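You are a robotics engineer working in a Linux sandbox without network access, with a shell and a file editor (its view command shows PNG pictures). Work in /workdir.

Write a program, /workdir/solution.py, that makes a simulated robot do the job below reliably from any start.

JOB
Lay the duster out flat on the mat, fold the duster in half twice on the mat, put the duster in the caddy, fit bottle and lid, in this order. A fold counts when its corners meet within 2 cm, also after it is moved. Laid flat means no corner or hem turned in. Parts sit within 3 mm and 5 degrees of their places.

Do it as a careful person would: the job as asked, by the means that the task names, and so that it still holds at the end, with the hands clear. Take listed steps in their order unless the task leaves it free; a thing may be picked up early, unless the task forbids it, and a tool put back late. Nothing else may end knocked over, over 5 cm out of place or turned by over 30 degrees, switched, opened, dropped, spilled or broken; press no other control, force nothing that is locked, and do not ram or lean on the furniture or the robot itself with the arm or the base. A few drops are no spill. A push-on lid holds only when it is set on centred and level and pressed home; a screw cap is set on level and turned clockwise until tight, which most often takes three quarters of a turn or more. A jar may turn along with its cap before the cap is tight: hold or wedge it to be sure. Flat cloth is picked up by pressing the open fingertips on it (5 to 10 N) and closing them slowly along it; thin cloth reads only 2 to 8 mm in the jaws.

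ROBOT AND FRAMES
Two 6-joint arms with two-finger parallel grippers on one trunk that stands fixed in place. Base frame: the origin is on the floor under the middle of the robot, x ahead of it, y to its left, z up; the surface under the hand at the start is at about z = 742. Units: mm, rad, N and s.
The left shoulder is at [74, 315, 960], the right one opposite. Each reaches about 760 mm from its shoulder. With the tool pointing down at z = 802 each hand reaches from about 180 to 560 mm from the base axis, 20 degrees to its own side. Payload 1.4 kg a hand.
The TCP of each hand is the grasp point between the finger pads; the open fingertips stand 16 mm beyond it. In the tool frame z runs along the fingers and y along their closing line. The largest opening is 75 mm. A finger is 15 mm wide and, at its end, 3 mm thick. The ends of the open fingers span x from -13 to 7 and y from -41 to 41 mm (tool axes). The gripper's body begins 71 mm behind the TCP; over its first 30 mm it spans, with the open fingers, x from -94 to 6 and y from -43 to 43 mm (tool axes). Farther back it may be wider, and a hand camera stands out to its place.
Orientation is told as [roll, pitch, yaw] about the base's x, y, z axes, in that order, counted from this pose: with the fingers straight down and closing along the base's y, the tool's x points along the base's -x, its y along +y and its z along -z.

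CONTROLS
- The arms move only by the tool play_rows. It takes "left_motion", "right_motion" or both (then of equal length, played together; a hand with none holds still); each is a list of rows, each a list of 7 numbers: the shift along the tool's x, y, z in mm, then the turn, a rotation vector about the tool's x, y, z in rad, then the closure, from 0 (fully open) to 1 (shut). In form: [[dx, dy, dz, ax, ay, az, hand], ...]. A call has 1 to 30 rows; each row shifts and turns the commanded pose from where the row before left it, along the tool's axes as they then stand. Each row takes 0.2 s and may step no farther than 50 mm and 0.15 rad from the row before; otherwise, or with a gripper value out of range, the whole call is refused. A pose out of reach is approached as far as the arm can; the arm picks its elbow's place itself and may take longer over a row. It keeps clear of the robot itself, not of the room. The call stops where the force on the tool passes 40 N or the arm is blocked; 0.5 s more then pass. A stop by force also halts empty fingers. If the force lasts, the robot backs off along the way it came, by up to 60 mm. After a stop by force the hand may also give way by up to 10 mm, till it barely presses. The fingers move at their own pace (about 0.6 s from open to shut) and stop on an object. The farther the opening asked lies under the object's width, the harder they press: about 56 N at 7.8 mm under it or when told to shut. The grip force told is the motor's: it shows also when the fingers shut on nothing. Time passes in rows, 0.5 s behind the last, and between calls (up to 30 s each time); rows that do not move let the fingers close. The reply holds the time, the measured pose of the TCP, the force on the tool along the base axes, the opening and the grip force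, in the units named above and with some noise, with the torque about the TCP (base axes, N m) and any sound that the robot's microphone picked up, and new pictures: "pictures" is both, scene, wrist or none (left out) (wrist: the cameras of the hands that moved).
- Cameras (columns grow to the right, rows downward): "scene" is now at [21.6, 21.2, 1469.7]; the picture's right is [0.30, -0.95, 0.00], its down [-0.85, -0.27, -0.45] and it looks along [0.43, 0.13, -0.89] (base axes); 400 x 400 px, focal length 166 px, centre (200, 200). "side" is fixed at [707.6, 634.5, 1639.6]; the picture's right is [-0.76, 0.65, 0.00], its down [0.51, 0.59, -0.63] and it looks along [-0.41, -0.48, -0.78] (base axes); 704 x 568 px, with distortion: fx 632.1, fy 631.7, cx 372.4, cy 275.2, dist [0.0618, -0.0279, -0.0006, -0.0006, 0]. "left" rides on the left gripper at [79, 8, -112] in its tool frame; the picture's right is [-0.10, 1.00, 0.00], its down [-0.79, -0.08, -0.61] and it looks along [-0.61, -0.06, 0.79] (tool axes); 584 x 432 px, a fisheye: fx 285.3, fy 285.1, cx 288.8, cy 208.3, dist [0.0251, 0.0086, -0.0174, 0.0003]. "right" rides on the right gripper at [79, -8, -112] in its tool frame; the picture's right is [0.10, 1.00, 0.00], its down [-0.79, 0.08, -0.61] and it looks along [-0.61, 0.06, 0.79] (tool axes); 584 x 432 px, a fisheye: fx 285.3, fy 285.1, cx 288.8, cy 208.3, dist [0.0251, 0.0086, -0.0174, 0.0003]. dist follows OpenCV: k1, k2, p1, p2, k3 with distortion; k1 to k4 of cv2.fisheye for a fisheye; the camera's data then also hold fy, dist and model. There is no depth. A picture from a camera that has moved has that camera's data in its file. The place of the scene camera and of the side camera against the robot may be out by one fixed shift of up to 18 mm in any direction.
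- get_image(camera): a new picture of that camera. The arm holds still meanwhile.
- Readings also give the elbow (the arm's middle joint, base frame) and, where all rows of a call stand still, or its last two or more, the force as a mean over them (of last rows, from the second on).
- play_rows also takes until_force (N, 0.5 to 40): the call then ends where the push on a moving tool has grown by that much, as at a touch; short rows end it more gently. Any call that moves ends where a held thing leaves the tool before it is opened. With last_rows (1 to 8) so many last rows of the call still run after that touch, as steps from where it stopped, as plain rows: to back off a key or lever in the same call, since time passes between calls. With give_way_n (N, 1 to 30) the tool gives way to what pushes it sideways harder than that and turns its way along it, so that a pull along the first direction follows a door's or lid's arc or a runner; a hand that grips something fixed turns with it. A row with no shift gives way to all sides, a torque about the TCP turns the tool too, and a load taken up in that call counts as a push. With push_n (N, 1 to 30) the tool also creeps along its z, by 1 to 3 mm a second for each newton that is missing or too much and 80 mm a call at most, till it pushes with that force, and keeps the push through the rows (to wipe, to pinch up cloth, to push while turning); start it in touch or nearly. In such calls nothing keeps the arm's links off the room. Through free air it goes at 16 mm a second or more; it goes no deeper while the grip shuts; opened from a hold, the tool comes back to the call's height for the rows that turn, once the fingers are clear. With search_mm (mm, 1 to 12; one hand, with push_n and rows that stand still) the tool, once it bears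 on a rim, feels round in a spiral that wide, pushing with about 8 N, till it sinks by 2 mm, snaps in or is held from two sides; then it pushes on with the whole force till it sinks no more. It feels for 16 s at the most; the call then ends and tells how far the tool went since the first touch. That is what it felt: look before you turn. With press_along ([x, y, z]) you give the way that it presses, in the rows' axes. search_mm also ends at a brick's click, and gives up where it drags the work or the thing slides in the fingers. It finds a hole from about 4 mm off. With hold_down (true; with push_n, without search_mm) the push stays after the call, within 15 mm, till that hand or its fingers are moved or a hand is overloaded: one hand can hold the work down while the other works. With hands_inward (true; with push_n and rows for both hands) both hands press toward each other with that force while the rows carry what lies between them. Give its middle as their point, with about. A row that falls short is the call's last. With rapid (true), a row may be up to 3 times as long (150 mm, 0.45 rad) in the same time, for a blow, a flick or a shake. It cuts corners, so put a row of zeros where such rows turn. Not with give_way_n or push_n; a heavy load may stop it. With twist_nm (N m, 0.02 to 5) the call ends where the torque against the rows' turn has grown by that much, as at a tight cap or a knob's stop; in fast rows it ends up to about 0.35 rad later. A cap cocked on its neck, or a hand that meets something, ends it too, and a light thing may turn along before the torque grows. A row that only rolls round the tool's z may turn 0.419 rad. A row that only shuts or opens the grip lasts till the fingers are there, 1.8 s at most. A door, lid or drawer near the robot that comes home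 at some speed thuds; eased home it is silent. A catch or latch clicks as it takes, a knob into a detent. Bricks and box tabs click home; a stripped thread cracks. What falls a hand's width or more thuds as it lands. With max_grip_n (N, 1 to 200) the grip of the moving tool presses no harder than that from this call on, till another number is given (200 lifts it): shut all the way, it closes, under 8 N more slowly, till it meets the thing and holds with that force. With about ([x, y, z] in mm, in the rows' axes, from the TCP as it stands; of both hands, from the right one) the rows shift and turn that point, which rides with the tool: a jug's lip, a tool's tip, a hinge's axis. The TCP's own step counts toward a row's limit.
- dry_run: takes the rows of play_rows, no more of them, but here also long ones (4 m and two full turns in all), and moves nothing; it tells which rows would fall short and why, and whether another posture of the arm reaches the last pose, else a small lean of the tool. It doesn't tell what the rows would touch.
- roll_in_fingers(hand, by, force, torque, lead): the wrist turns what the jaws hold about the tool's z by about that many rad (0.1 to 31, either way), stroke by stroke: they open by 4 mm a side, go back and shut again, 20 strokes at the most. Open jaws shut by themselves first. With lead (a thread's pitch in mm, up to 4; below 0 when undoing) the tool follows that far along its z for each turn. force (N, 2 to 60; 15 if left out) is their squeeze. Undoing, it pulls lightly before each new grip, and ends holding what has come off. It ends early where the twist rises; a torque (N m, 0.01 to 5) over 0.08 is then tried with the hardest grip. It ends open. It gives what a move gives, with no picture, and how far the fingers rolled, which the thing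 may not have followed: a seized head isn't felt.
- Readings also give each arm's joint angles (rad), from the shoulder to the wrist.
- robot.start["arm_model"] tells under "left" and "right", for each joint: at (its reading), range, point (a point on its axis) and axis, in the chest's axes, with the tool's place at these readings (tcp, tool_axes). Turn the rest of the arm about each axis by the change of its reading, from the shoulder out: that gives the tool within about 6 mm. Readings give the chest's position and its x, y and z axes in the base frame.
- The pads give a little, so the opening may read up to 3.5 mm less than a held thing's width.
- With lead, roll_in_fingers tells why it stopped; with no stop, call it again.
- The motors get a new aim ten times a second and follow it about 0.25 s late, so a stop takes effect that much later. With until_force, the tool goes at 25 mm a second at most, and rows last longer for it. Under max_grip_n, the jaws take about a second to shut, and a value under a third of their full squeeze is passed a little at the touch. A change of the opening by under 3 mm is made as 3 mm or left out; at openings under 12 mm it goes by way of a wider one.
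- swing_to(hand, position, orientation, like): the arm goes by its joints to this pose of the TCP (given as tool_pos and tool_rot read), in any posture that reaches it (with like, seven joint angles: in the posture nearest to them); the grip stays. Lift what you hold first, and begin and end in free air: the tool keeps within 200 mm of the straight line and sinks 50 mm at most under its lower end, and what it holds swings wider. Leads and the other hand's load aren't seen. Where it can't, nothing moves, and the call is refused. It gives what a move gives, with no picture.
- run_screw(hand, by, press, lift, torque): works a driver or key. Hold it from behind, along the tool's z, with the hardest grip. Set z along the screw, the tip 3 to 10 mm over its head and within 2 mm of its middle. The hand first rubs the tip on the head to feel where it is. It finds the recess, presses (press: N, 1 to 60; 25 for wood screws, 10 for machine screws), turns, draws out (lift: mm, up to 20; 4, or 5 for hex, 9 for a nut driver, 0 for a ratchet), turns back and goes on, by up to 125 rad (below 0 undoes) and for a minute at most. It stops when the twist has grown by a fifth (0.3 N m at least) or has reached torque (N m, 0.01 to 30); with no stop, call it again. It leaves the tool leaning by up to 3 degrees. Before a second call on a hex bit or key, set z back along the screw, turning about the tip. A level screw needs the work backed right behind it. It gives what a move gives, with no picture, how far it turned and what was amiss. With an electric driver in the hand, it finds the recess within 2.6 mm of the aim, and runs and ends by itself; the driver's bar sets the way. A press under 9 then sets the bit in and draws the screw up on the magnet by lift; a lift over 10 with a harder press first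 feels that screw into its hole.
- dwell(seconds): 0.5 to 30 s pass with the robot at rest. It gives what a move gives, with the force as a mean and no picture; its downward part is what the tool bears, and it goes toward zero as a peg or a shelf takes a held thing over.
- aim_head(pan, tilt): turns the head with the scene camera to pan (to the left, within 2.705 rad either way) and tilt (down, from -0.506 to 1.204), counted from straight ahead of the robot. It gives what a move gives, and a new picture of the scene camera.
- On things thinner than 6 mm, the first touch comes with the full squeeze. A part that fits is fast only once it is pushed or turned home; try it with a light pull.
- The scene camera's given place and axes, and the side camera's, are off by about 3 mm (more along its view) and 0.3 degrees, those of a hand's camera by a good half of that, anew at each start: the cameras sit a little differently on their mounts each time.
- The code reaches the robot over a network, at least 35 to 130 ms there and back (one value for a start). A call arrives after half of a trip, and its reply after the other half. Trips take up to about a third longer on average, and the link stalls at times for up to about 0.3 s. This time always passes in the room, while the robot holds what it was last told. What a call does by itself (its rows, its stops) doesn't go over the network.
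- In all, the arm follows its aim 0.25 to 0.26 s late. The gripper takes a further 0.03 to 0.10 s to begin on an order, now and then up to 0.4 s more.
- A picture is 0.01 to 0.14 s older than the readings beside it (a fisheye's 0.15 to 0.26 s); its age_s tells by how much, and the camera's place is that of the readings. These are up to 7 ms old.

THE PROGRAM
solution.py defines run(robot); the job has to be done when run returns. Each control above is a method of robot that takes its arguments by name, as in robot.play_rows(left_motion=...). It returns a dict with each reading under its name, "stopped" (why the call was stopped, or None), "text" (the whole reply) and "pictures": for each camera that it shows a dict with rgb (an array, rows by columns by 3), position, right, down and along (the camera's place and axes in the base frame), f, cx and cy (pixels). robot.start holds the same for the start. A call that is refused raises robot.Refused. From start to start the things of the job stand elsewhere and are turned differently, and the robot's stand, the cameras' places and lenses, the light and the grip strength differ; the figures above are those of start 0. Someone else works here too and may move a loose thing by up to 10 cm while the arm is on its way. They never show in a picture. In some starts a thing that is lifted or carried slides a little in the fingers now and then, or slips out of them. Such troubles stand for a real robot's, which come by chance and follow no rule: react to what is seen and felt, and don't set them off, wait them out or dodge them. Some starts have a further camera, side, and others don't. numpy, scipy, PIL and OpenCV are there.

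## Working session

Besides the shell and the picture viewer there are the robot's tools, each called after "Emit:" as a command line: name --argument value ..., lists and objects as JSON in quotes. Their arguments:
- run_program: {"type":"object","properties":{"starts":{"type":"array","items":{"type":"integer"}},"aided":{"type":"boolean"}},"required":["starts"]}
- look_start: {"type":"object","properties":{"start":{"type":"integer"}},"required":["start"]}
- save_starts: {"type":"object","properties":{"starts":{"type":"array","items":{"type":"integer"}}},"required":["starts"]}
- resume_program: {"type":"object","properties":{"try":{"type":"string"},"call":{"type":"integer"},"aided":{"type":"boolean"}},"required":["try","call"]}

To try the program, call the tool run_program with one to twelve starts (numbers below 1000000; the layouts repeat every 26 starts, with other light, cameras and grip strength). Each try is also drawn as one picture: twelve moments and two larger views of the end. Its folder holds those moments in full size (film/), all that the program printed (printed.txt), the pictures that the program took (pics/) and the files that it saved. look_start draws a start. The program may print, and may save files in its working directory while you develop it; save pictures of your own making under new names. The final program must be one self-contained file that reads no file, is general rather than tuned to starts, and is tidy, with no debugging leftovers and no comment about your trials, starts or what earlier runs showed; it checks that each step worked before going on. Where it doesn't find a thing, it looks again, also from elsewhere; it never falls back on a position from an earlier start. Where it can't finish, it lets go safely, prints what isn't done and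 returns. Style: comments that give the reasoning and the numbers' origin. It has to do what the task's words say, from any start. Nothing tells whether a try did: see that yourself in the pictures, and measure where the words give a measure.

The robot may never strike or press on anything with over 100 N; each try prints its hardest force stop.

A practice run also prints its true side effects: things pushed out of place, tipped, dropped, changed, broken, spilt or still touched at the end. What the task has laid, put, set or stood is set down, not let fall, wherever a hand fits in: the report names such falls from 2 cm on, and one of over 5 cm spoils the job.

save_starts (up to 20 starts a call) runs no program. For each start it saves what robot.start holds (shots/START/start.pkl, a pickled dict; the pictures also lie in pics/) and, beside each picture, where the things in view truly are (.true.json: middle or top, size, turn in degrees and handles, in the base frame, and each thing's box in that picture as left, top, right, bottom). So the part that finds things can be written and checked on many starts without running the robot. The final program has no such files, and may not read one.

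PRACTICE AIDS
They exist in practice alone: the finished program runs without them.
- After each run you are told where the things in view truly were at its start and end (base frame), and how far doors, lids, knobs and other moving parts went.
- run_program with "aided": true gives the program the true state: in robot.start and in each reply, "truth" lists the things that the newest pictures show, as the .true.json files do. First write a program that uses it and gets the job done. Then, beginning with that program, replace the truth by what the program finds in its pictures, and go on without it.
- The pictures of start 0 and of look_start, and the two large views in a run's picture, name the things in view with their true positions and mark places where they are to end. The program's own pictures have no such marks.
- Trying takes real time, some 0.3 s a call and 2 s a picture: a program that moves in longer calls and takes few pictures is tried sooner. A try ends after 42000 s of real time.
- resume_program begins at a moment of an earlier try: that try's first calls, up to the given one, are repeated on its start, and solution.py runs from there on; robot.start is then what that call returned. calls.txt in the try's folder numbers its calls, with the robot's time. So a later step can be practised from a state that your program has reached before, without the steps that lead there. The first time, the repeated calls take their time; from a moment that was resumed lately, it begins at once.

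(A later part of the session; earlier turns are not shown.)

```bash
cd /workdir; cat src/p08_opening.py
```

```text
# ----------------------------------------------------------------------------
# Opening the duster out
# ----------------------------------------------------------------------------

def work_square(rig):
    """Where the duster is laid out: well on the mat, and as near both arms as that allows."""
    return Square(rig.floor.nearest((410, 0), DUSTER / 2 + 22), rig.floor.yaw, DUSTER / 2)


def shake(rig, hands):
    """Flaps the hanging duster to and fro; folds that only friction keeps fall open."""
    dev_look(rig, [], 'unshaken') #DEV
    beats = [(-35, 70), (35, 0), (-35, 70), (35, 0), (-35, 70), (0, 0)]
    rig.follow({hand: [rig.arms[hand].stance.moved(at(ahead * rig.floor.axes[0], up)).pose(hand)
                       for ahead, up in np.repeat(beats, 2, axis=0)] for hand in hands}, still=3, rapid=True)
    dev_look(rig, [], 'shaken') #DEV


def draw_out(rig, hand):
    """Lifts the duster by one hand and trails it across the mat, ending low and still holding it."""
    floor, stance = rig.floor, rig.arms[hand].stance
    near, wide = max(floor.local(np.array([310.0, 0.0]))[0], -150), SIDE[hand] * (floor.half[1] - 30)
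    start, end, middle = floor.place((near + 150, -wide)), floor.place((near, wide)), work_square(rig).centre
    park(rig, [OTHER[hand]])

    def over(place, height, yaw, most=1.8, pitch=0.0):
        return {hand: Stance(at(place, MAT_Z + height), wrist_yaw(hand, place, yaw, most), pitch)}

    # It is lifted over the middle of the mat, where a slip does no harm. Its diagonal is 417 mm.
    rig.line((over((stance.tips[:2] + middle) / 2, 200, stance.yaw), 35), (over(middle, 425, stance.yaw, 0.8), 40))
    if hand in holding(rig):
        if DEV.get('shake'): shake(rig, [hand]) #DEV
        back = heading(start - end)
        rig.line((over(start, 425, back, 0.3), 40), still=1)
        # At the end the hand leans away from the duster, to make room for the other.
        rig.line((over(start + 100 * unit(end - start), 385, back, 0.5), 30), (over(end, 70, back, 1.0, 0.6), 30))


class Spreading(TwoHands):
    """The way in which both hands, from these stances, lift the duster, stretch it and lay it down.

    `overhang` tells how far the held hem is beyond each hand's jaws."""

    TOP = DUSTER + 20

    def __init__(self, rig, stances, body, grips=None):
        super().__init__(stances)
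        self.rig, self.floor = rig, rig.floor
        self.twist = wrap(self.floor.yaw + np.pi / 2 - self.line)
        # The held hem is drawn away from the robot or toward it, whichever keeps the same
        # face up: turning the duster over would twist the corners in the jaws.
        self.way = 1 if cross2(along(self.line), body - self.middle) > -25 else -1
        self.overhang = dict.fromkeys(SIDE, 20.0)
        if grips:
            out = -self.way * left_of(unit((grips["left"].spot.tip - grips["right"].spot.tip)[:2]))
            self.overhang = {hand: np.clip(grip.overhang(out), 10, 62) for hand, grip in grips.items()}
        beyond = np.mean([*self.overhang.values()])
        # Along the mat: the duster ends 22 mm inside its edge, or where the hands can still stand upright.
        # A run of 400 mm drags the free hem 100 mm, as far as the arms' reach and the leaflet allow.
        origin = self.floor.local(np.zeros(2))[0]
        edge = self.floor.half[0] - 22
        self.end = self.way * np.clip(self.way * (origin + 395) + 130, DUSTER - edge - beyond, edge - beyond)
        self.start = np.clip(self.end - 400 * self.way, origin + 200, min(MAT_HALF + 15, origin + 720))
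        self.hang = np.clip(self.start, origin + 300, origin + 480)
        self.length = DUSTER - beyond

    def over(self, middle, height, twist, width):
        """Hands that are near each other lean apart."""
        inward = -0.6 * ramp(width, 280, 170) * along(self.line + twist)
        return {hand: stance.swung(SIDE[hand] * inward) for hand, stance in super().over(middle, height, twist, width).items()}

    def hold_at(self, ahead, height, width):
        """The hold so far along the mat; a wide one moves toward the mat's middle."""
        play = max(self.floor.half[1] - 22 - max(width, DUSTER) / 2, 0)
        middle = self.floor.place((ahead, np.clip(self.floor.local(np.zeros(2))[1], -play, play)))
        return self.over(middle, height, self.twist, width)

    def lift(self):
        width = max(self.width - 12, min(self.width, 220), 160)
        top = self.hold_at(self.hang, self.TOP, width)
        centre = (top["left"].tips + top["right"].tips)[:2] / 2
        return [(self.over(self.middle + (centre - self.middle) * share, height, share * self.twist, width), 35)
                for share, height in ((0.1, 120), (0.4, 220), (0.8, 290))] + [(top, 35)]

    def landing(self, width):
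        """The stances at the end, and how far the hands must turn against the duster to have them."""
        ends, cost = self.hold_at(self.end, 3, width), 0.0
        for hand, stance in ends.items():
            stance = stance.moved(at(self.way * (DUSTER - self.length - self.overhang[hand]) * self.floor.axes[0], 0))
            found = stances_at(self.rig, hand, stance.tips, [stance.yaw], [stance.pitch] if width < 220 else PITCHES)
            ends[hand] = found[0][1] if found else stance
            cost += abs(wrap(ends[hand].yaw - bearing(hand, stance.tips)) - self.yaw(hand, stance.tips, self.twist)) + (not found)
        if self.rig.path_clearance({hand: [stance.pose(hand)] for hand, stance in ends.items()}) < -5:
            return self.hold_at(self.end, 5, width), cost + 1
        return ends, cost

    def is_clear(self):
        return self.rig.path_clearance(straight(self.stances, self.lift())) > -5

    def stretch(self):
        """Parts the hands until the soft arms stay behind their command, and tells the width.

        While it is less than a hem's, they pull harder: a fold may be all that holds."""
        arms = self.rig.arms
        width = norm(arms["left"].stance.tips - arms["right"].stance.tips)
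        while width < DUSTER * np.sqrt(2) and len(holding(self.rig)) == 2:
            width += 22
            self.rig.line((self.hold_at(self.hang, self.TOP, width), 12), still=1)
            reached = norm(arms["left"].tips() - arms["right"].tips())
            say('stretch', width, reached, arms['left'].force, arms['right'].force) #DEV
            if width - reached > (13 if reached > 245 else 32):
                return max(reached - (4 if reached > 245 else 10), 150)
        return width

    def run(self):
        rig, way = self.rig, self.way
        rig.line(*self.lift())
        width = self.stretch()
        if len(holding(rig)) < 2:
            return
        if DEV.get('shake'): rig.line((self.hold_at(self.hang, self.TOP, width - 8), 12)); shake(rig, SIDE) #DEV
        dev_look(rig, [], 'hang') #DEV
        ends, cost = self.landing(width)
        back, out = at(-way * self.floor.axes[0], 0), at(self.floor.axes[1], 0)
        say('lay way', way, 'start', float(self.start), 'end', float(self.end), 'twist', self.twist, 'width', width, 'overhang', np.array([*self.overhang.values()]), 'cost', float(cost)) #DEV
        # The free hem meets the mat while the hands move on, so it trails instead of curling
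        # under. The hands land moving a little toward each other, so the corners trail too.
        rig.line((self.hold_at(self.start, self.length + 20, width), 30),
                 (self.hold_at(self.start + 120 * way, self.length - 45, width), 26),
                 ({hand: s.moved(45 * back + 28 * UP) for hand, s in ends.items()}, 30),
                 ({hand: s.moved(10 * back + 10 * UP) for hand, s in ends.items()}, 15),
                 ({hand: s.moved(-3 * SIDE[hand] * out) for hand, s in ends.items()}, 6))
        let_go(rig, SIDE)


def best_pair(rig, duster, least, style, pinched):
    """Grips for both hands on what is most likely one hem, or None if no pair is worth `least`.

    Once the duster lies fairly open, only a hem of full length has both its corners free. The
    corners that were `pinched` last are better left to hang and trail, which smooths them."""
    pairs, fairly_open = [], ramp(duster.spread, 0.55, 0.7)
    for i, a in enumerate(duster.corners[:5]):
        for b in duster.corners[i + 1:9]:
            length = norm(a.tip - b.tip)
            worth = a.quality * (0.35 + 0.65 * ramp(b.quality, 0, 0.8))
            worth *= 0.3 + 0.7 * ramp(duster.bulge(a.tip, b.tip), 30, 12)
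            worth *= 0.15 + 0.85 * ramp(length, 170 + 65 * fairly_open, 265 + 18 * fairly_open) * ramp(length, 330, 307)
            worth *= (1 - 0.15 * fairly_open) ** sum(norm(c.tip[:2] - place[:2]) < 75 for c in (a, b) for place in pinched)
            if worth > least and 200 < length < 370:
                pairs += [(worth, a, b), (worth, b, a)]
    best = least, None
    for worth, left, right in sorted(pairs, key=lambda p: -p[0]):
        if worth <= best[0] or left.tip[1] < right.tip[1] - 110:
            continue
        choices = [{"left": a, "right": b} for a in spot_grips(rig, "left", left, style, (right.tip - left.tip)[:2])[:7]
                   for b in spot_grips(rig, "right", right, style, (left.tip - right.tip)[:2])[:7]]
        for grips in sorted(choices, key=lambda grips: grips["left"].cost + grips["right"].cost)[:18]:
            spreading = Spreading(rig, {hand: grip.shut() for hand, grip in grips.items()}, duster.centre, grips)
            value = worth * np.exp(-0.1 * (grips["left"].cost + grips["right"].cost) - 0.06 * abs(spreading.twist))
            if value > best[0]:
                value *= np.exp(-0.25 * spreading.landing(260)[1])
            if value > best[0] and spreading.is_clear():
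                best = value, grips
    say('pair', best[0], least) #DEV
    return best[1]


def best_first_grip(rig, duster, style, hem):
    """One hand's grip on the likeliest corner, or on its longer hem; the hand on the mat's side trails it out more easily."""
    best = 0.0, None
    for corner in duster.corners[:6]:
        longer = int(np.argmax(corner.runs))
        spot = corner.hem_spot(longer, min(corner.runs[longer] - 25, 110)) if hem and corner.runs[longer] > 75 else corner
        for hand in SIDE:
            for grip in spot_grips(rig, hand, spot, style)[:1]:
                value = corner.quality * np.exp(-0.25 * grip.cost + SIDE[hand] * (rig.mat.centre[1] - 40) / 500)
                best = max(best, (value, {hand: grip}), key=lambda b: b[0])
    return best[1]


def best_second_grip(rig, hand, duster, style):
    """The free hand's grip on the trailed-out duster: the held corner's neighbour, if that shows.

    The opposite corner would give two stacked triangles, so a point on one of its hems is taken instead.
    If the duster is still a lump, its far end will do, as the stretch opens it."""
    held, best = rig.arms[OTHER[hand]].stance, (0.0, None)
    end = duster.border[np.argmax(np.linalg.norm(duster.border - held.tips[:2], axis=1))]
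    spots = [(0.03, Spot(end, unit(end - held.tips[:2]), duster.eye))]
    for corner in duster.corners[:8]:
        length = norm(corner.tip - held.tips)
        if length > 335:
            spots.append((0.15 * corner.quality, corner))
            spots += [(corner.quality * (0.3 + 0.6 * ramp(run, 75, 155)), corner.hem_spot(hem, min(run - 25, 130)))
                      for hem, run in enumerate(corner.runs) if run >= 75]
        elif length > 130:
            neighbour = ramp(length, 215, 245) * ramp(length, 305, 280)
            spots.append((corner.quality * (0.2 + 0.4 * ramp(length, 130, 205) + 1.6 * neighbour), corner))
    for worth, spot in sorted(spots, key=lambda s: -s[0]):
        for grip in spot_grips(rig, hand, spot, style)[:8] if worth > best[0] else []:
            if Spreading(rig, {hand: grip.shut(), OTHER[hand]: held}, duster.centre).is_clear():
                best = max(best, (worth * np.exp(-0.15 * grip.cost), {hand: grip}), key=lambda b: b[0])
                break
    say('second', best[0], [(round(float(w), 2), int(norm(s.tip - held.tips))) for w, s in spots]) #DEV
    return best[1]


def spread_once(rig, duster, stuck, style, pinched):
    """One round of opening the duster out. Every round tends to free more of its hem and corners."""
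    best = duster.corners[0].quality if duster.corners else 0
    least = max(best * (0.2 - 0.17 * ramp(duster.spread, 0.4, 0.8)), 0.02)
    grips = None if stuck else best_pair(rig, duster, least, style, pinched)
    if grips is None:
        grips = best_first_grip(rig, duster, style, hem=stuck % 2 == 0 and stuck > 0)
        if grips is None:
            raise Failed("no corner of the duster is in reach")
        park(rig, [hand for hand in SIDE if hand not in grips])
    hands = take_hold(rig, grips, style)
    if len(hands) == 1:
        draw_out(rig, hands[0])
        free = OTHER[hands[0]]
        if hands[0] in holding(rig):
            duster = survey(rig, [free], Square(work_square(rig).place((-20, 30 * SIDE[free])), 0, 150), 380)
            grips = best_second_grip(rig, free, duster, style)
            if grips is not None:
                take_hold(rig, grips, style)
    if len(holding(rig)) == 2:
        grips = {hand: arm.grip for hand, arm in rig.arms.items()} if len(hands) == 2 else None
        Spreading(rig, {hand: arm.stance for hand, arm in rig.arms.items()}, duster.centre, grips).run()
    for hand in holding(rig):
        # With one hand left on it, it is trailed out and set down rather than dropped.
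        if rig.arms[hand].stance.tips[2] > MAT_Z + 100:
            draw_out(rig, hand)
        rig.line(({hand: rig.arms[hand].stance.raised_to(MAT_Z + 6)}, 18))
        let_go(rig, [hand])


def lies_flat(duster, mat):
    """A corner that is turned in falls short of the outline's rectangle; a turned-in hem or a pleat shortens a side."""
    box = duster.rectangle(mat.axes[0])
    stray = box.outside(duster.border)
    short = max(norm(c) - ((duster.border - box.centre) @ unit(c)).max() for c in box.corners() - box.centre)
    say('flat?', 2 * box.half, 'stray', float(stray.min()), float(stray.max()), 'short', float(short), 'out', float(mat.outside(duster.border).max()), 'yaw', box.yaw) #DEV
    return (not duster.unseen and 2 * box.half.min() > DUSTER - 11 and short < 8 and -12 < stray.min() and stray.max() < 9
            and mat.outside(duster.border).max() < 0)


def flatten(rig, rounds=14):
    """Opens the duster out until it lies flat on the mat, and returns how it lies."""
    work, before, stuck, pinched = work_square(rig), 0.0, 0, []
    for number in range(rounds):
        try:
            duster = survey(rig, SIDE, Square(work.centre, work.yaw, work.half + 30))
            style = 0
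            if dev_round(rig, duster): return duster #DEV
            style = DEV['style'] #DEV
            if lies_flat(duster, rig.mat):
                return duster
            # A round that opened nothing would only repeat itself: two layers were pinched as one.
            failed = duster.spread < min(before + 0.03, 0.62)
            stuck, before = stuck + failed, 0.0 if failed else duster.spread
            spread_once(rig, duster, stuck * failed, style, pinched)
            pinched = [arm.tips() for arm in rig.arms.values()]
        except Failed as failure:
            print("while opening out the duster:", failure)
            say('FAILED', failure) #DEV
            retreat(rig)
    raise Failed("the duster does not lie flat")
```

```bash
cd /workdir; cat src/p09_folding.py src/p11_main.py src/dev.py e8.py
```

```text
# ----------------------------------------------------------------------------
# Folding the duster and putting it away
#
# A fold is draped: the duster is pinched on its middle line and lifted, so
# that its halves hang against each other, and is then laid down trailing.
# ----------------------------------------------------------------------------

FOLD_BITE = 44.0
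NEAR_PITCH = 0.6    # hands that face each other like this come within 80 mm
HANG = DUSTER / 2 - FOLD_BITE / 2       # what hangs below the jaws


class Drape(TwoHands):
    """The way in which both hands lift the duster by a fold and lay it down around `centre`.

    It is drawn toward the heading `slant` if `side` is 1, and the other way if it is -1."""

    def __init__(self, rig, stances, centre, slant, side):
        super().__init__(stances)
        self.rig, self.centre, self.slant, self.side = rig, centre, slant, side
        self.twist, self.way, across = wrap(slant + np.pi / 2 - self.line), side * along(slant), along(slant + np.pi / 2)
        self.end = centre + (HANG - DUSTER / 4) * self.way
        # The run is as long as the room allows; what it has beyond HANG drags the hems straight.
        for self.run in range(240, 150, -10):
            self.start = self.end - self.run * self.way
            hems = self.start + np.outer((1, -1), across) * (self.width / 2 + 20)
            if rig.floor.outside(hems).max() < 20 and hems[:, 0].min() > 235:
                break

    def held(self, middle, height, share=1.0, swing=0.0):
        return {hand: Stance(s.tips, s.yaw, self.stances[hand].pitch, self.stances[hand].roll).swung(-swing * self.way).eased(hand)
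                for hand, s in self.over(middle, height, share * self.twist, self.width + 2).items()}

    def lifting(self):
        return [(self.held(self.middle, height, 0), 16) for height in (90, HANG + 40)]

    def laying(self):
        swing = DEV.get('swing', 0.0)
        return [(self.held(self.middle + share * (self.start - self.middle), HANG + 30, share), 24) for share in (0.33, 0.67, 1)] + \
            [(self.held(self.start + 70 * self.way, HANG - 20), 20), (self.held(self.end - 35 * self.way, 26, 1, swing), 20),
             (self.held(self.end, 13, 1, swing), 12)]

    def cost(self):
        """Of turning the hands against the cloth, leaning them, coming near things, and a short run."""
        cost = (240 - self.run) / 100
        for stances in (self.held(self.start, HANG + 30), self.held(self.end + 30 * self.way, 13)):
            leans = [stance.lean(hand) for hand, stance in stances.items()]
            if None in leans or min(body_gap(hand, inverse(hand, *s.leant(hand, lean))[0])
                                    for (hand, s), lean in zip(stances.items(), leans)) < 0:
                return np.inf
            cost += sum(leans) + max(-self.rig.path_clearance({hand: [s.pose(hand)] for hand, s in stances.items()}), 0) / 10
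            cost += sum(abs(wrap(s.yaw - self.stances[hand].yaw - self.twist)) for hand, s in stances.items())
        return cost

    def perform(self):
        rig = self.rig
        say('drape', self.centre, 'twist', self.twist, 'way', self.way * 100, 'run', self.run, 'width', self.width, 'cost', float(self.cost())) #DEV
        rig.line(*self.lifting(), still=2)
        dev_look(rig, [], 'draped') #DEV
        if len(holding(rig)) < 2:
            raise Failed("the duster slipped out of the jaws")
        rig.line(*self.laying(), still=1)
        rig.settle(SIDE, tries=1)
        dev_look(rig, SIDE, 'laid') #DEV
        # The ridge that was in the jaws still stands; the rear finger tips it over forward.
        rig.grip(dict.fromkeys(SIDE, 26), still=1)
        if DEV.get('stand'): return rig.line((rig.shifted(SIDE, 30 * UP), 10), (rig.shifted(SIDE, 100 * UP), 30)) #DEV
        rig.line((rig.shifted(SIDE, at(42 * self.way, 0)), 10), (rig.shifted(SIDE, at(46 * self.way, 90)), 30))


def check_fold(rig, drape, size):
    """The folded duster's rectangle, its first axis toward the fold."""
    duster = survey(rig, SIDE, Square(drape.centre, heading(drape.way), np.array(size) / 2 + 25), 360)
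    box = duster.rectangle(drape.way)
    stray = box.outside(duster.border)
    dev_fold(rig, duster, box, stray) #DEV
    return box


def facing_grip(rig, hand, spot, inset, bite):
    """A grip across an edge of the strip, from outside and with the hand leaning outward; None if out of reach."""
    found = stances_at(rig, hand, at(spot.tip[:2] - inset * spot.out, MAT_Z), [heading(-spot.out)], [NEAR_PITCH])
    return Grip(spot, found[0][1], bite, np.zeros(2), found[0][0]) if found and found[0][0] < 1.2 else None


def strip_edges(strip):
    """For each hand the middle of the strip's long edge on its side, and which hand has the closed one."""
    closed = "left" if strip.axes[0][1] > 0 else "right"
    return {hand: Spot(strip.place((side * strip.half[0], 0)), side * strip.axes[0], at(strip.centre, 1100))
            for hand, side in ((closed, 1), (OTHER[closed], -1))}, closed


def second_drape(rig, stances):
    """It ends with the fold toward the caddy."""
    slant = TwoHands(stances).line - np.pi / 2
    drapes = [Drape(rig, stances, rig.floor.nearest(wish, 125), slant, -np.sign(np.sin(slant)))
              for wish in product((370, 400, 430, 460), (-30, 10, 50))]
    return min(drapes, key=Drape.cost)


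def strip_cost(rig, strip):
    """How hard the second fold is to get at, even if the strip comes to lie a little off."""
    grips = [facing_grip(rig, hand, spot, 15, FOLD_BITE) for shift in ((0, 0), (15, 15), (15, -15))
             for hand, spot in strip_edges(Square(strip.centre + shift, strip.yaw, strip.half))[0].items()]
    return sum(4 if grip is None else grip.cost - 0.8 * NEAR_PITCH for grip in grips)


def plan_first_fold(rig, box, eye):
    """Grips on the middles of the side hems, and the drape from there.

    The strip is laid down aslant: only so can both hands get at its middle line for the second fold."""
    choices, best = {}, (np.inf, None, None)
    for hand, side in SIDE.items():
        spot = Spot(box.place((0, side * box.half[1])), side * box.axes[1], eye)
        grips = grips_at(rig, hand, spot, -15 * spot.out, box.axes[0], FOLD_BITE)
        choices[hand] = [next(g for g in grips if np.sign(g.stance.yaw) == way) for way in {np.sign(g.stance.yaw) for g in grips}]
    for slant in (-0.85, -1.0, -1.15, 0.85, 1.0, 1.15):
        extent = DUSTER / 2 * np.abs([np.sin(slant), np.cos(slant)]) + DUSTER / 4 * np.abs([np.cos(slant), np.sin(slant)])
        for wish in ((390, 0), (390, rig.floor.centre[1]), (430, 0)):
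            centre = rig.floor.nearest(wish, extent + 12)
            later = strip_cost(rig, Square(centre, rig.floor.yaw + slant, (DUSTER / 4, DUSTER / 2))) + 0.3 * (slant > 0)
            for left, right, side in product(choices["left"], choices["right"], (-1, 1)):
                cost = later + left.cost + right.cost + 0.1 * side
                if cost < best[0]:
                    drape = Drape(rig, {"left": left.stance, "right": right.stance}, centre, rig.floor.yaw + slant, side)
                    best = min(best, (cost + drape.cost(), {"left": left, "right": right}, drape), key=lambda b: b[0])
    if best[1] is None:
        raise Failed("the duster's hems are out of reach")
    return best[1:]


def fold_once(rig, duster):
    """Both hands fold the flat duster by the middles of its side hems."""
    grips, plan = plan_first_fold(rig, duster.rectangle(rig.floor.axes[0]), duster.eye)
    for _ in range(2):
        pinch(rig, grips)
        if len(holding(rig)) == 2:
            break
        rig.line((rig.shifted(grips, -28 * UP), 12))
        let_go(rig, SIDE, 0)
    else:
        raise Failed("the hands got no hold on the duster's hems")
    drape = Drape(rig, {hand: arm.stance for hand, arm in rig.arms.items()}, plan.centre, plan.slant, plan.side)
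    drape.perform()
    return check_fold(rig, drape, (DUSTER / 2, DUSTER))


def fold_again(rig, strip):
    """Folds the strip across its middle.

    A pinch takes only the top layer, except at the closed edge. So one hand lifts the strip
    there, which raises a ridge in both layers, and the other takes that near the open edge."""
    edges, first = strip_edges(strip)
    second = OTHER[first]
    grip = facing_grip(rig, first, edges[first], 8, FOLD_BITE)
    if grip is None:
        raise Failed("the folded duster is out of reach")
    park(rig, [second])
    if not pinch(rig, {first: grip}, lift=12):
        raise Failed("the hand got no hold on the folded duster")
    base, out = rig.arms[first].stance.raised_to(MAT_Z + 3), edges[second].out
    for height, inset, force, bite in DEV['tents']:
        shortening = 139 - np.sqrt(139**2 - height**2)
        rig.line(({first: base.moved(at(0.6 * shortening * out, height))}, 12), still=1)
        dev_look(rig, [first], 'tent') #DEV
        spot = Spot(edges[second].tip[:2] - 0.4 * shortening * out, out, edges[second].eye)
        grip = facing_grip(rig, second, spot, inset * (1 - shortening / 139), bite)
        if not inset: grip = min(grips_at(rig, second, spot, -16 * out, -out, 46, drawn=True, layers=2), key=lambda g: g.cost + ((rig.path_clearance({second: [g.shut().pose(second)]}) < -12) * 5), default=None) #DEV
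        if grip is None:
            raise Failed("the folded duster is out of reach")
        if not force: grip.stance = grip.stance.moved(6 * UP) #DEV
        say('TENT', height, inset, force, bite, 'gap', rig.path_clearance({second: [grip.shut().pose(second)]})) #DEV
        pinch(rig, {second: grip}, force, lift=25)
        dev_look(rig, [second], 'tent') #DEV
        if second in holding(rig) and rig.arms[second].width > 3.8 + SHUT:
            break
        rig.line((rig.shifted([second], -22 * UP), 12))
        let_go(rig, [second], 0)
    else:
        raise Failed("the hand got no hold on both layers")
    drape = second_drape(rig, {hand: arm.stance for hand, arm in rig.arms.items()})
    DEV['stand'] = DEV['carry'] == 2 #DEV
    drape.perform()
    return check_fold(rig, drape, (DUSTER / 2, DUSTER / 2))


def put_away(rig, packet):
    """Takes the folded duster by its last fold and trails it over the caddy's rim, which keeps its layers together."""
    park(rig, ["left"])
    locate_caddy(rig)
    hand, caddy = "right", rig.caddy
    spot = Spot(packet.place((packet.half[0], 0)), packet.axes[0], at(packet.centre, 1100))
    way = min([*caddy.axes, *-caddy.axes], key=lambda axis: axis[1])
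    twist, force = wrap(heading(way) - heading(spot.out)), PRESS
    choices = grips_at(rig, hand, spot, -10 * spot.out, left_of(spot.out), FOLD_BITE)
    if DEV['carry'] == 1: choices = grips_at(rig, hand, spot, -17 * spot.out, -spot.out, 50, drawn=True, layers=4) #DEV
    if DEV['carry'] == 2: choices, force = grips_at(rig, hand, spot, -8 * spot.out, -spot.out, 50), 3 #DEV
    grip = min(choices, key=lambda g: g.cost + 2 * max(abs(wrap(g.stance.yaw + twist)) - 1.6, 0), default=None)
    if grip is None or not pinch(rig, {hand: grip}, force, lift=20):
        raise Failed("the hand got no hold on the folded duster")
    stance, high = rig.arms[hand].stance, DEV['high']
    dev_look(rig, [hand], 'tent') #DEV

    def over(past, z):
        place = caddy.centre + (past - RIM_HALF) * way
        return {hand: Stance(at(place, z), wrist_yaw(hand, place, stance.yaw + twist))}

    rig.line((over(-110, (785 + high) / 2), 16), (over(-45, high), 16), still=1)
    dev_look(rig, [], 'carried') #DEV
    if hand not in holding(rig):
        raise Failed("the duster slipped out of the jaws")
    rig.line((over(50, high), 16), still=1)
    dev_look(rig, [], 'carried') #DEV
    rig.line((over(115, 800), 14), (over(146, 762), 10), still=1)
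    dev_look(rig, [hand], 'inside') #DEV
    rig.grip({hand: 30}, still=2)
    rig.line((over(146, 785), 8), (over(146, 870), 20))
    duster = Duster(look_at(rig, [hand], spread_over(caddy, 770), 330), caddy.centre, 150)
    box = duster.rectangle(caddy.axes[0])
    dev_fold(rig, duster, box, box.outside(duster.border)) #DEV


def run(robot):
    rig = Rig(robot)
    calibrate(rig)
    take_stock(rig)
    put_away(rig, fold_again(rig, fold_once(rig, flatten(rig))))
    for part in (Bottle, Lid):
        fit_part(rig, part)
    park(rig, SIDE)


# ---- development only ----
import pickle, os, time
DEV = dict(views=[], truth=None, t=0, calls=0, log=[], rig=None)
def say(*a):
    s = ' '.join(np.array2string(np.asarray(x), precision=1, suppress_small=True) if isinstance(x, np.ndarray) else ('%.2f' % x if isinstance(x, float) else str(x)) for x in a)
    with open('dev.txt', 'a') as f: f.write('[%d %.0fs] %s\n' % (DEV['calls'], DEV['t'], s))
class TimeUp(BaseException): pass
class Spy:
    def __init__(s, robot): s.r = robot; s.start = robot.start; s.Refused = robot.Refused; DEV['truth'] = robot.start.get('truth')
    def __getattr__(s, n):
        f = getattr(s.r, n)
        def g(**k):
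            if DEV['t'] > DEV.get('limit', 1e9): raise TimeUp()
            r = f(**k); DEV['calls'] += 1; DEV['t'] = r.get('t', DEV['t'])
            if r.get('truth'):
                old = {t['name'] + ('T' if 'top' in t else ''): t for t in DEV['truth'] or []}
                old.update({t['name'] + ('T' if 'top' in t else ''): t for t in r['truth']}); DEV['truth'] = list(old.values())
            if r.get('stopped'): say('STOPPED', r['stopped'], '|', r.get('text','')[:0])
            if 'sound' in r.get('text', '') or 'heard' in r.get('text', ''): say('SOUND', [l for l in r['text'].split('\n') if 'sound' in l or 'heard' in l])
            return r
        return g
def truth(name, top=False):
    for t in DEV['truth'] or []:
        if t['name'] == name and ('top' in t) == top: return t
def keep(view, label=''):
    d = {k: (np.packbits(v) if k == 'covered' else v) for k, v in view.__dict__.items() if k not in ('smooth', 'share', 'rgb')}
    os.makedirs('views', exist_ok=True); n = len(DEV['views']); DEV['views'].append(0)
    cv2.imwrite('views/%03d.png' % n, view.rgb[:, :, ::-1])
    pickle.dump((d, label, DEV['truth'], DEV['calls'], DEV['rig'] and DEV['rig'].mat and DEV['rig'].mat.__dict__), open('views/%03d.pkl' % n, 'wb'))
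    du = truth('duster')
    say('view', n, label, getattr(view, 'hand', ''), getattr(view, 'support', ''), *([view.surprise * [1, 1, 1, 57, 57, 57]] if hasattr(view, 'surprise') else []), *([np.array(du['own_corners']).astype(int).tolist(), du['lies_open']] if du else []))
    return view
_look = Rig.look
def _look2(self, hand, *a, **k):
    DEV['rig'] = self
    import sys
    v=_look(self, hand, *a, **k); v.hand=hand; v.width=self.arms[hand].width
    return keep(v, sys._getframe(1).f_code.co_name.replace('<listcomp>','look_at'))
Rig.look = _look2
def side_view(rig, label='side'):
    if 'side' in rig.robot.start['pictures']: return keep(View(rig.robot.get_image(camera='side')['pictures']['side']), label)
def _flat(o):
    if isinstance(o, Spy): return None
    if type(o).__name__ in globals() and hasattr(o, '__dict__'): return ('__obj__', type(o).__name__, _flat(o.__dict__))
    if isinstance(o, dict): return {k: _flat(v) for k, v in o.items()}
    if isinstance(o, (list, tuple)): return type(o)(_flat(v) for v in o)
    return o
def _unflat(o):
    if isinstance(o, tuple) and len(o) == 3 and isinstance(o[0], str) and o[0] == '__obj__':
        x = object.__new__(globals()[o[1]]); x.__dict__.update(_unflat(o[2])); return x
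    if isinstance(o, dict): return {k: _unflat(v) for k, v in o.items()}
    if isinstance(o, (list, tuple)): return type(o)(_unflat(v) for v in o)
    return o
def save_state(obj, name):
    pickle.dump((_flat(obj), DEV['truth']), open('state_%s.pkl' % name, 'wb')); say('STATE', name)
def load_state(path, robot):
    obj, DEV['truth'] = pickle.load(open(path, 'rb')); obj = _unflat(obj); getattr(obj, 'rig', obj).robot = robot; return obj
try: DEV['var']=int(os.getcwd().split('start')[-1].split('_')[0])
except Exception: DEV['var']=0
def offset(rig):
    return at(rig.mat.centre-np.array(truth('mat',True)['top'][:2]),0)
def own(rig):
    return np.array(truth('duster')['own_corners'])+offset(rig)
def dev_pinch(rig,grips,shifts):
    for h,g in grips.items():
        c=g.spot; d=np.linalg.norm(own(rig)[:,:2]-c.tip[:2]-shifts[h][:2],axis=1) if truth('duster') else np.zeros(1)
        say('PINCH',h,type(c).__name__,c.tip,'q',float(getattr(c,'quality',0)),'angle',float(getattr(c,'angle',0)),'own',int(d.argmin()),float(d.min()),'bite',g.bite,'draw',g.draw,'cost',float(g.cost),'yaw',int(np.degrees(wrap(g.stance.yaw))),'pitch',g.stance.pitch,'shift',shifts[h],'err',rig.arms[h].tips()-g.stance.tips-shifts[h],'F',rig.arms[h].force)
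def dev_look(rig,hands,label):
    if not DEV.get('looks',1): return
    for h in hands:
        v=View(rig.robot.get_image(camera=h)['pictures'][h]); a=rig.arms[h]; a.calibration.correct(v,a.read,a.q,a.lag(),None); v.hand=h; v.width=a.width
        keep(v,label); say('  tips',h,a.tips(),'w',a.width)
    if label in ('hang','draped','carried','inside','tent','shaken','unshaken') and not side_view(rig,label+'_side'):
        keep(View(rig.robot.get_image(camera='scene')['pictures']['scene']),label+'_scene')
def gaps(rig):
    c=own(rig); return np.array([np.linalg.norm(c[i]-c[j]) for i,j in ((0,1),(1,2),(2,3),(3,0),(0,2),(1,3))])
def dev_fold(rig,duster,box,stray):
    say('FOLD size',2*box.half,'at',box.centre,'yaw',box.yaw,'stray',float(stray.min()),float(stray.max()),'spread',duster.spread,*(['gaps',gaps(rig),'top',truth('duster')['top_z'],'open',truth('duster')['lies_open']] if truth('duster') else []))
def dev_part(rig,hand,part):
    rig.look(hand,learn=False); dev_parts(rig)
def dev_parts(rig):
    if truth('caddy'):
        c=Square(truth('caddy',True)['top'],np.radians(truth('caddy',True)['yaw']+90),0)
        say('  TRUE', *[x for n in ('polish bottle','caddy lid') for x in (n,c.local(truth(n)['centre']),truth(n)['foot_top_z'],truth(n)['yaw'],truth(n)['tilt'])],'caddy',truth('caddy')['centre'],truth('caddy')['yaw'])
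def dev_round(rig,duster):
    n=DEV['round']=DEV.get('round',-1)+1
    DEV['style']=(DEV['var']+n)%3; du=truth('duster')
    say('ROUND',n,'spread',duster.spread,*(['true',du['lies_open'],'top',du['top_z'],'gaps',gaps(rig)] if du else []),'unseen',duster.unseen,[round(float(c.quality),2) for c in duster.corners[:6]], 'style',DEV['style'])
    return DEV.get('stop',lambda d:False)(duster)
def run(robot):
    global SHUT
    robot=Spy(robot); rig=Rig(robot); DEV['limit']=480; i=DEV['var']%12
    SHUT=2.0 if i%2 else 0.0
    DEV['shake']=(i//2)%2; DEV['swing']=0.5*((i//3)%2); DEV['carry']=i%3; DEV['high']=890 if i//6 else 830
    T2=(12,0,6,46); first=[(70,30,4,56),(100,30,4,70),(100,45,0,60),T2][(i+i//4)%4]
    DEV['tents']=[first,(100,50,4,70)]+([T2] if first!=T2 else [])
    say('VARIANT',i,'shut',SHUT,{k:DEV[k] for k in ('shake','swing','carry','high','tents')})
    try:
        calibrate(rig); DEV['rig']=rig; take_stock(rig)
        DEV['stop']=lambda d: DEV['t']>310 or (DEV['t']>260 and d.spread>.88)
        try:
            d=flatten(rig); say('FLATTEN ENDED',d.spread); save_state(rig,'flat%d'%DEV['calls'])
            if d.spread>.75:
                s=fold_once(rig,d); say('DONE fold1'); save_state((rig,s),'strip%d'%DEV['calls'])
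                p=fold_again(rig,s); say('DONE fold2'); save_state((rig,p),'packet%d'%DEV['calls'])
                put_away(rig,p); say('DONE away')
        except Failed as e: say('FAILED cloth',e); retreat(rig)
    except TimeUp: say('TIME UP')
```

```bash
cd /workdir; cat src/p05_parts_sight.py; cat mock.py
```

```text
# ----------------------------------------------------------------------------
# Seeing the caddy, its lid and the bottle (sizes measured in the hands' pictures)
# ----------------------------------------------------------------------------

RIM_Z, RIM_HALF, FLOOR_Z = 795.0, 96.3, 744.0       # the caddy; its walls are 3 mm thick
WELL_Z, WELL_RADIUS, WELL_OFFSET = 775.0, 18.6, 125.7
LID_HALF = 99.0
PLATE, LIP, KNOB = 12.0, 8.0, 25.0      # plate's top and underside over the lid's foot; knob's disc over the plate
# The bottle from the foot up: (height, radius) of the rings of each band, and whether it is cyan.
BOTTLE_BANDS = [([(0, 15.6), (33, 15.6)], 1), ([(33, 15.6), (77, 15.6)], 0),
                ([(77, 15.6), (84, 14), (91, 9.5)], 1), ([(91, 9.5), (104, 9.5)], 0)]


def climb(score, x, steps, halvings=4):
    """The nearest maximum of a score, by ever smaller steps."""
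    x, best = np.array(x, float), score(x)
    for size in 0.5 ** np.arange(halvings):
        for _ in range(12):
            value, trial = max(((score(x + move), x + move) for move in size * np.vstack([np.diag(steps), -np.diag(steps)])),
                               key=lambda pair: pair[0])
            if value <= best:
                break
            best, x = value, trial
    return x, best


def in_sight(view, uv):
    return view.inside(uv) & (sample(view.covered.view(np.uint8), uv) == 0)


def well_of(caddy):
    """The caddy's yaw points at its well."""
    return caddy.place((WELL_OFFSET, 0))


class CaddyMatch:
    """Compares a picture's thin bright lines with the rims of a caddy and its well at a given x, y and yaw."""

    SIDES = [RIM_HALF * (np.outer(np.linspace(-0.9, 0.9, 25), along(a + np.pi / 2)) + along(a))
             for a in np.arange(4) * np.pi / 2]
    RING = (WELL_OFFSET, 0) + WELL_RADIUS * along(np.linspace(0, 2 * np.pi, 36, endpoint=False)).T

    def __init__(self, view, ring=True):
        self.view, self.ring, self.ridges = view, ring, np.minimum(view.ridges(), 0.25)

    def lines(self, x):
        """How bright the four sides and the ring are where they show, and how much of each shows."""
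        found = []
        for line, z in [(side, RIM_Z) for side in self.SIDES] + [(self.RING, WELL_Z)] * self.ring:
            uv = self.view.project(np.c_[Square(x[:2], x[2], 0).place(line), np.full(len(line), z)])
            seen = in_sight(self.view, uv)
            found.append((np.sum(sample(self.ridges, uv) * seen) / (seen.sum() + 1), seen.mean()))
        return np.array(found).T

    def __call__(self, x):
        bright, seen = self.lines(x)
        return bright @ seen


def find_caddy(view, region, known=None):
    """The caddy within a region, or None. Once it is known which side has the well, the bottle may hide that."""
    match, reach = CaddyMatch(view, ring=known is None), region.half.max() + 130
    cells = np.arange(-reach, reach, 2.0)
    grid = np.stack(np.meshgrid(region.centre[0] + cells, region.centre[1] + cells, [RIM_Z], indexing="ij"), -1)[:, :, 0]
    uv = view.project(grid).reshape(len(cells), len(cells), 2)
    level = cv2.GaussianBlur(np.maximum(sample(match.ridges, uv), 0) * in_sight(view, uv), (0, 0), 1.0)
    guesses = []
    for yaw in np.arange(0, np.pi / 2, 0.04):
        frame = np.zeros((141, 141), np.float32)
        corners = Square((70, 70), yaw, RIM_HALF / 2).corners()
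        cv2.polylines(frame, [np.round(corners[:, ::-1] * 16).astype(np.int32)], True, 1.0, shift=4)
        fit = cv2.filter2D(level, -1, frame / frame.sum(), borderType=cv2.BORDER_CONSTANT)
        guesses.append((fit.max(), *grid.reshape(-1, 3)[fit.argmax(), :2], yaw))
    for _, *guess in sorted(guesses, reverse=True)[:3]:
        x = climb(match, guess, (1.5, 1.5, 0.015), 2)[0]
        turns = [x + (0, 0, k * np.pi / 2) for k in range(4)]
        x = max(turns, key=match if known is None else lambda x: np.cos(x[2] - known.yaw))
        x = climb(match, x, (0.6, 0.6, 0.006))[0]
        bright, seen = match.lines(x)
        if np.sum(seen[:4] > 0.4) >= 3 and np.all(seen[4:] > 0.4) and bright[seen > 0.4].min() > 0.05:
            return Square(x[:2], wrap(x[2]), RIM_HALF)
    return None


def red_edges(view):
    """For each red thing, the free points of its outline to a fraction of a pixel, with their normals."""
    for part in blobs(view.red(), 1500):
        uv, normal = outline(part)
        ok = in_sight(view, uv + 4 * normal)
        if ok.sum() > 60:
            yield sharpen_edge(view.smooth[..., 1] - view.smooth[..., 0], uv[ok], normal[ok]), normal[ok]


def fit_lid(view, uv, foot, rot, doubt):
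    """The pose of a lid whose plate's edges pass through these pixels, near the given pose; or None.

    `doubt` is how far that may be out: along x, y and z, then about them."""
    rays = view.rays(uv) @ view.rot.T

    def on_plate(x):
        axes = turn(x[3:]) @ rot
        eye, d = (view.p - foot - x[:3]) @ axes - PLATE * UP, rays @ axes
        return eye[:2] - d[:, :2] * (eye[2] / np.minimum(d[:, 2], -0.05))[:, None]

    plate, x = Square((0, 0), 0, LID_HALF), np.zeros(6)
    for scale in (4.0, 0.6):
        # Some 300 edge points err together, so the doubt weighs as if they were a few.
        x = least_squares(lambda x: np.r_[np.arctan(plate.outside(on_plate(x)) / scale) * scale, 1.5 * x / doubt],
                          x, x_scale=doubt).x
    near = np.abs(plate.outside(on_plate(x))) < 2
    sides = np.bincount(plate.side_of(on_plate(x))[near], minlength=4)
    return (foot + x[:3], turn(x[3:]) @ rot) if near.mean() > 0.7 and np.sum(sides > 12) >= 3 else None


def lid_near(view, pose, doubt):
    """The pose of a lid that lies close to the given one, or None."""
    return next(filter(None, (fit_lid(view, uv, *pose, np.array(doubt)) for uv, _ in red_edges(view))), None)


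def find_lid(view, mat):
    """The pose of the lid's foot, or None. It mostly lies level on the table, but may have come to rest on the caddy.

    What looks like it beyond the mat is a picture on the leaflet."""
    loose = 20, 20, 25, 0.25, 0.25, 0.3
    for z, doubt in ((TABLE_Z + 1, (20, 20, 2, 0.01, 0.01, 0.3)), (RIM_Z - LIP, loose), (765, loose)):
        for uv, normal in red_edges(view):
            points = view.on_plane(uv, z + PLATE)[:, :2]
            way = view.on_plane(uv + np.c_[-normal[:, 1], normal[:, 0]], z + PLATE)[:, :2] - points
            frame = Square((0, 0), np.angle(np.sum(np.exp(4j * np.arctan2(way[:, 1], way[:, 0])))) / 4, 0)
            low, high = np.percentile(frame.local(points), [2, 98], axis=0)
            # Where a side is hidden, only the opposite one tells the middle.
            for x in (low[0] + LID_HALF, high[0] - LID_HALF):
                for y in (low[1] + LID_HALF, high[1] - LID_HALF):
                    lid = fit_lid(view, uv, at(frame.place((x, y)), z), turn(frame.yaw * UP), np.array(doubt))
                    if lid and TABLE_Z - 8 < lid[0][2] < 850 and lid[1][2, 2] > 0.8 and mat.local(lid[0])[0] < MAT_HALF:
                        return lid
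    return None


def bottle_bands(view, foot, axis):
    """The outline of each band of a bottle in the picture, from back to front, and whether it is cyan."""
    across = unit(np.cross(axis, (0.3, 0.2, 0.9)))
    circle = along(np.linspace(0, 2 * np.pi, 24, endpoint=False)).T @ [across, np.cross(axis, across)]
    for rings, cyan in BOTTLE_BANDS[::1 if (view.p - foot) @ axis > 52 else -1]:
        uv = view.project([foot + height * axis + radius * circle for height, radius in rings])
        yield cv2.convexHull(uv.astype(np.float32))[:, 0], cyan


class BottleMatch:
    """Compares a picture's cyan with that of a bottle drawn at a given foot and axis."""

    FINE = 3    # drawing cells to a pixel

    def __init__(self, view, cyan, around, reach=75):
        middle, size = view.project(around)[0], int(view.focal[0] * reach / norm(around - view.p))
        self.view, self.corner = view, np.round(middle) - size
        cells = np.arange(2 * size * self.FINE) / self.FINE
        uv = np.stack(np.meshgrid(self.corner[0] + cells, self.corner[1] + cells), -1)
        self.seen = in_sight(view, uv).astype(np.float32)
        self.cyan = (sample(cyan, uv) * self.seen).astype(np.float32)

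    def __call__(self, foot, axis=UP):
        """0 to 1: the overlap of the two as a share of their union."""
        drawn = np.zeros_like(self.cyan)
        for hull, cyan in bottle_bands(self.view, foot, axis):
            cv2.fillConvexPoly(drawn, np.round((hull - self.corner) * self.FINE * 16).astype(np.int32), float(cyan), shift=4)
        drawn *= self.seen
        return float(np.minimum(drawn, self.cyan).sum() / (np.maximum(drawn, self.cyan).sum() + 100))


def lying(middle, angle):
    """The pose of a bottle that lies with its middle here and its cap toward this heading."""
    rot = turn(angle * UP) @ turn([0, np.pi / 2, 0])
    return at(middle, MAT_Z + 15) - 52 * rot[:, 2], rot


def find_bottle(view):
    """The pose of the bottle's foot, or None. It mostly stands, but may have fallen over.

    Each cyan patch is tried as its shoulder and as its foot."""
    cyan, best = view.cyan(), (0.5, None)
    patches = [np.argwhere(part).mean(0)[::-1] for part in blobs((cyan > 0.5) & ~view.covered, 25)[:8]]
    for patch in patches:
        for height in (82, 16):
            foot = at(view.on_plane(patch, TABLE_Z + 1 + height)[0], TABLE_Z + 1)
            if norm(foot - view.p) < 800:
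                match = BottleMatch(view, cyan, foot + 52 * UP)
                xy, value = climb(lambda xy: match(at(xy, foot[2])), foot[:2], (4, 4))
                best = max(best, (value, (at(xy, foot[2]), np.eye(3))), key=lambda b: b[0])
    for patch in patches[:3] if best[0] < 0.75 else []:
        base = view.on_plane(patch, MAT_Z + 15)[0]
        if norm(base - view.p) < 800:
            match = BottleMatch(view, cyan, base, 110)

            def score(x):
                foot, rot = lying(x[:2], x[2])
                return match(foot, rot[:, 2])

            first = max((np.r_[base[:2] + 36 * along(angle), angle] for angle in np.arange(0, 2 * np.pi, 0.2)), key=score)
            x, value = climb(score, first, (3, 3, 0.08))
            best = max(best, (value - 0.05, lying(x[:2], x[2])), key=lambda b: b[0])
    return best[1]
"""Kinematic stand-in for smoke tests: python3 mock.py START"""
import sys,os,pickle,json,glob,runpy,numpy as np,cv2
from scipy.spatial.transform import Rotation
import lib
from lib import *
class Refused(Exception): pass
class Mock:
    Refused=Refused
    def __init__(s,n):
        s.start=pickle.load(open(f'/workdir/shots/{n}/start.pkl','rb')); s.t=0; s.T={}; s.start['pictures'].pop('side',None)
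        for f in glob.glob(f'/workdir/shots/{n}/pics/*.true.json'):
            j=json.load(open(f)); j=j if isinstance(j,list) else [v for v in j.values() if isinstance(v,list)][0]
            for t in j: s.T[t['name']+('T' if 'top' in t else '')]=t
        s.start['truth']=list(s.T.values()); s.mat=Square(s.T['matT']['top'],0,210)
        s.pose={h:(np.array(s.start[h+'_tool_pos']),Rotation.from_euler('xyz',s.start[h+'_tool_rot']).as_matrix()@FINGERS_DOWN) for h in SIDE}
        s.w={h:75. for h in SIDE}; s.held={h:False for h in SIDE}; s.scene=s.start['pictures']['scene']; s.k=0
        c=np.array(s.T['duster']['centre'][:2]); w=s.mat.nearest((430,0),165)
        s.shapes=[c+np.array([(-60,-60),(10,-110),(60,-30),(50,70),(-10,100),(-60,40)]),
                  w+np.array([(150,-150),(150,150),(-20,60),(-150,-150)]), w+np.array([(150,-150),(150,150),(-80,150),(-150,60),(-150,-150)]),
                  w+np.array([(147,-147),(147,147),(-147,147),(-147,-147)]), w+np.array([(0,-150),(0,150),(-150,150),(-150,-150)]),w+np.array([(0,-150),(0,0),(-150,0),(-150,-150)]),w+np.array([(0,0),(0,1),(1,0)])]
        s.poly=s.shapes[0]; s.part={}; s.was={}; s.open={h:True for h in SIDE}
    def reply(s,**k):
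        r=dict(t=s.t,stopped=None,text='',pictures={},truth=list(s.T.values()))
        for h in SIDE:
            p,R=s.pose[h]; r[h+'_tool_pos']=p.tolist(); r[h+'_tool_rot']=Rotation.from_matrix(R@FINGERS_DOWN).as_euler('xyz').tolist(); r[h+'_width']=s.w[h]; r[h+'_force']=[0,0,0]; r[h+'_finger_force']=0.; r[h+'_joint angles']=[0]*7
        if all(s.held.values()) and s.pose['left'][0][2]>1000:
            d=s.pose['left'][0]-s.pose['right'][0]; over=max(norm(d)-275,0)/2
            for h in SIDE: r[h+'_tool_pos']=(s.pose[h][0]-SIDE[h]*unit(d)*over).tolist()
        r.update(k); return r
    def play_rows(s,**k):
        for h in SIDE:
            rows=k.get(h+'_motion')
            if not rows: continue
            assert len(rows)<=30
            for r in rows:
                m=3 if k.get('rapid') else 1
                assert norm(r[:3])<=50*m and norm(r[3:6])<=.15*m and 0<=r[6]<=1,r
                p,R=s.pose[h]; s.pose[h]=p+R@r[:3],R@turn(r[3:6]); w=75*(1-r[6])
                if norm((s.pose[h][0]-p)[:2])>9 and s.held[h] and 775<p[2]: s.dir=unit((s.pose[h][0]-p)[:2])
                if w<2.5 and s.w[h]>2.6 and p[2]<790 and s.open[h]: s.held[h]=True
                s.open[h]=w>2.5
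                if w>9 and s.held[h]:
                    s.held[h]=False
                    if not any(s.held.values()):
                        s.k=min(s.k+1,len(s.shapes)-1); s.poly=s.shapes[s.k]
                        if s.k in (4,5):
                            a,b=s.was['left'],s.was['right']; u=unit(a-b); v=left_of(u)*np.sign(left_of(u)@s.dir); c=(a+b)/2; L=147 if s.k==4 else 74
                            s.poly=np.array([c+u*L+v*22,c-u*L+v*22,c-u*L-v*125,c+u*L-v*125]); print('laid',c,v,s.dir)
                        if s.k==6: s.poly=np.array(s.T['caddyT']['top'][:2])+np.array([(-70,-70),(70,-70),(70,70),(-70,70)])
                if s.held[h]: s.was[h]=s.pose[h][0][:2]
                s.w[h]=max(w,(w+1.6+3*(s.k>=4))*s.held[h])
                for n,hz,ww in (('polish bottle',16,31),('caddy lid',17,32)):
                    c=np.array(s.T[n]['centre'])+hz*UP
                    if w<ww and (s.part.get(h)==n or norm(c-s.pose[h][0])<14):
                        s.part[h]=n; s.w[h]=ww; s.held[h]=False; s.T[n]['centre']=(s.pose[h][0]-hz*UP).tolist()
                    elif s.part.get(h)==n: s.part[h]=None; s.T[n]['centre'][2]=742+(52 if hz==16 else 20)
            n=len(rows)
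        s.t+=.2*n+.6
        if sum(s.held.values())==1 and s.k==0 and s.t>0:
            h=[h for h in SIDE if s.held[h]][0]; p=s.pose[h][0][:2]; d=unit(s.mat.centre+(0,0)-p); e=np.array([-d[1],d[0]])
            if abs(s.mat.local(p)[1])>170: s.poly=np.array([p,p+d*260+e*75,p+d*390,p+d*290-e*50])
        return s.reply()
    def render(s,pic,hand=None):
        pic=dict(pic); v=View(pic); H,W=v.rgb.shape[:2]; uv=np.stack(np.meshgrid(np.arange(W),np.arange(H)),-1)
        P=v.on_plane(uv.reshape(-1,2),742); im=np.full((H*W,3),(150,155,160),np.float32)
        o=s.mat.outside(P); a=np.clip(.5-o/1.5,0,1)[:,None]; im=im*(1-a)+a*np.array((50,90,150))
        m=np.zeros((2000,2000),np.uint8); cv2.fillPoly(m,[np.round((s.poly+(0,400))*2).astype(np.int32)[:,::-1].copy()],1)
        P=v.on_plane(uv.reshape(-1,2),744); I=np.clip(np.round((P[:,:2]+(0,400))*2),0,1999).astype(int); im[m[I[:,0],I[:,1]]>0]=(200,180,40)
        im=im.reshape(H,W,3)
        if hand: im[behind_gripper(uv,s.w[hand])]=40
        pic['rgb']=im.astype(np.uint8); return pic
    def get_image(s,camera):
        if camera=='side': raise Refused()
        if camera=='scene': return s.reply(pictures={'scene':s.render(s.scene)})
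        pic=dict(s.start['pictures'][camera]); off,M=hand_camera(camera); p,R=s.pose[camera]; A=R@M
        pic.update(position=p+R@off,right=A[:,0],down=A[:,1],along=A[:,2])
        return s.reply(pictures={camera:s.render(pic,camera)})
    def swing_to(s,hand,position,orientation,like=None):
        s.pose[hand]=np.array(position),Rotation.from_euler('xyz',orientation).as_matrix()@FINGERS_DOWN; s.t+=1; return s.reply()
    def dwell(s,seconds): s.t+=seconds; return s.reply()
    def aim_head(s,pan,tilt):
        A=turn(pan*UP)@turn([0,tilt,0])@np.array([[0,0,1],[-1,0,0],[0,-1,0]]); s.scene=dict(s.scene,right=A[:,0],down=A[:,1],along=A[:,2]); s.t+=1
        return s.get_image('scene')
if __name__=='__main__':
    n=int(sys.argv[1]); d=f'/tmp/mock_start{n}'; os.system(f'rm -rf {d}; mkdir {d}'); m=Mock(n); os.chdir(d)
    G={'__name__':'sol'}; exec(compile(open('/workdir/solution.py').read(),'/workdir/solution.py','exec'),G)
    def fake(n,hz):
        def f(view,*a,**k):
            t=m.T[n]; return at(t['centre'],741 if t['centre'][2]<800 else t['centre'][2]-hz), turn(np.radians(t['yaw'])*UP)
        return f
    for P,n,hz in ((G['Lid'],'caddy lid',20),(G['Bottle'],'polish bottle',52)):
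        P.find=P.find_near=staticmethod(fake(n,hz)); P.is_home=staticmethod(lambda *a:True); P.caddy_under=staticmethod(lambda v,p,c:c)
    G['find_caddy']=lambda *a:G['Square'](m.T['caddyT']['top'],np.radians(m.T['caddyT']['yaw']+90),96.3)
    G['run'](m); print(sys.argv[1],'ended',m.t)
```

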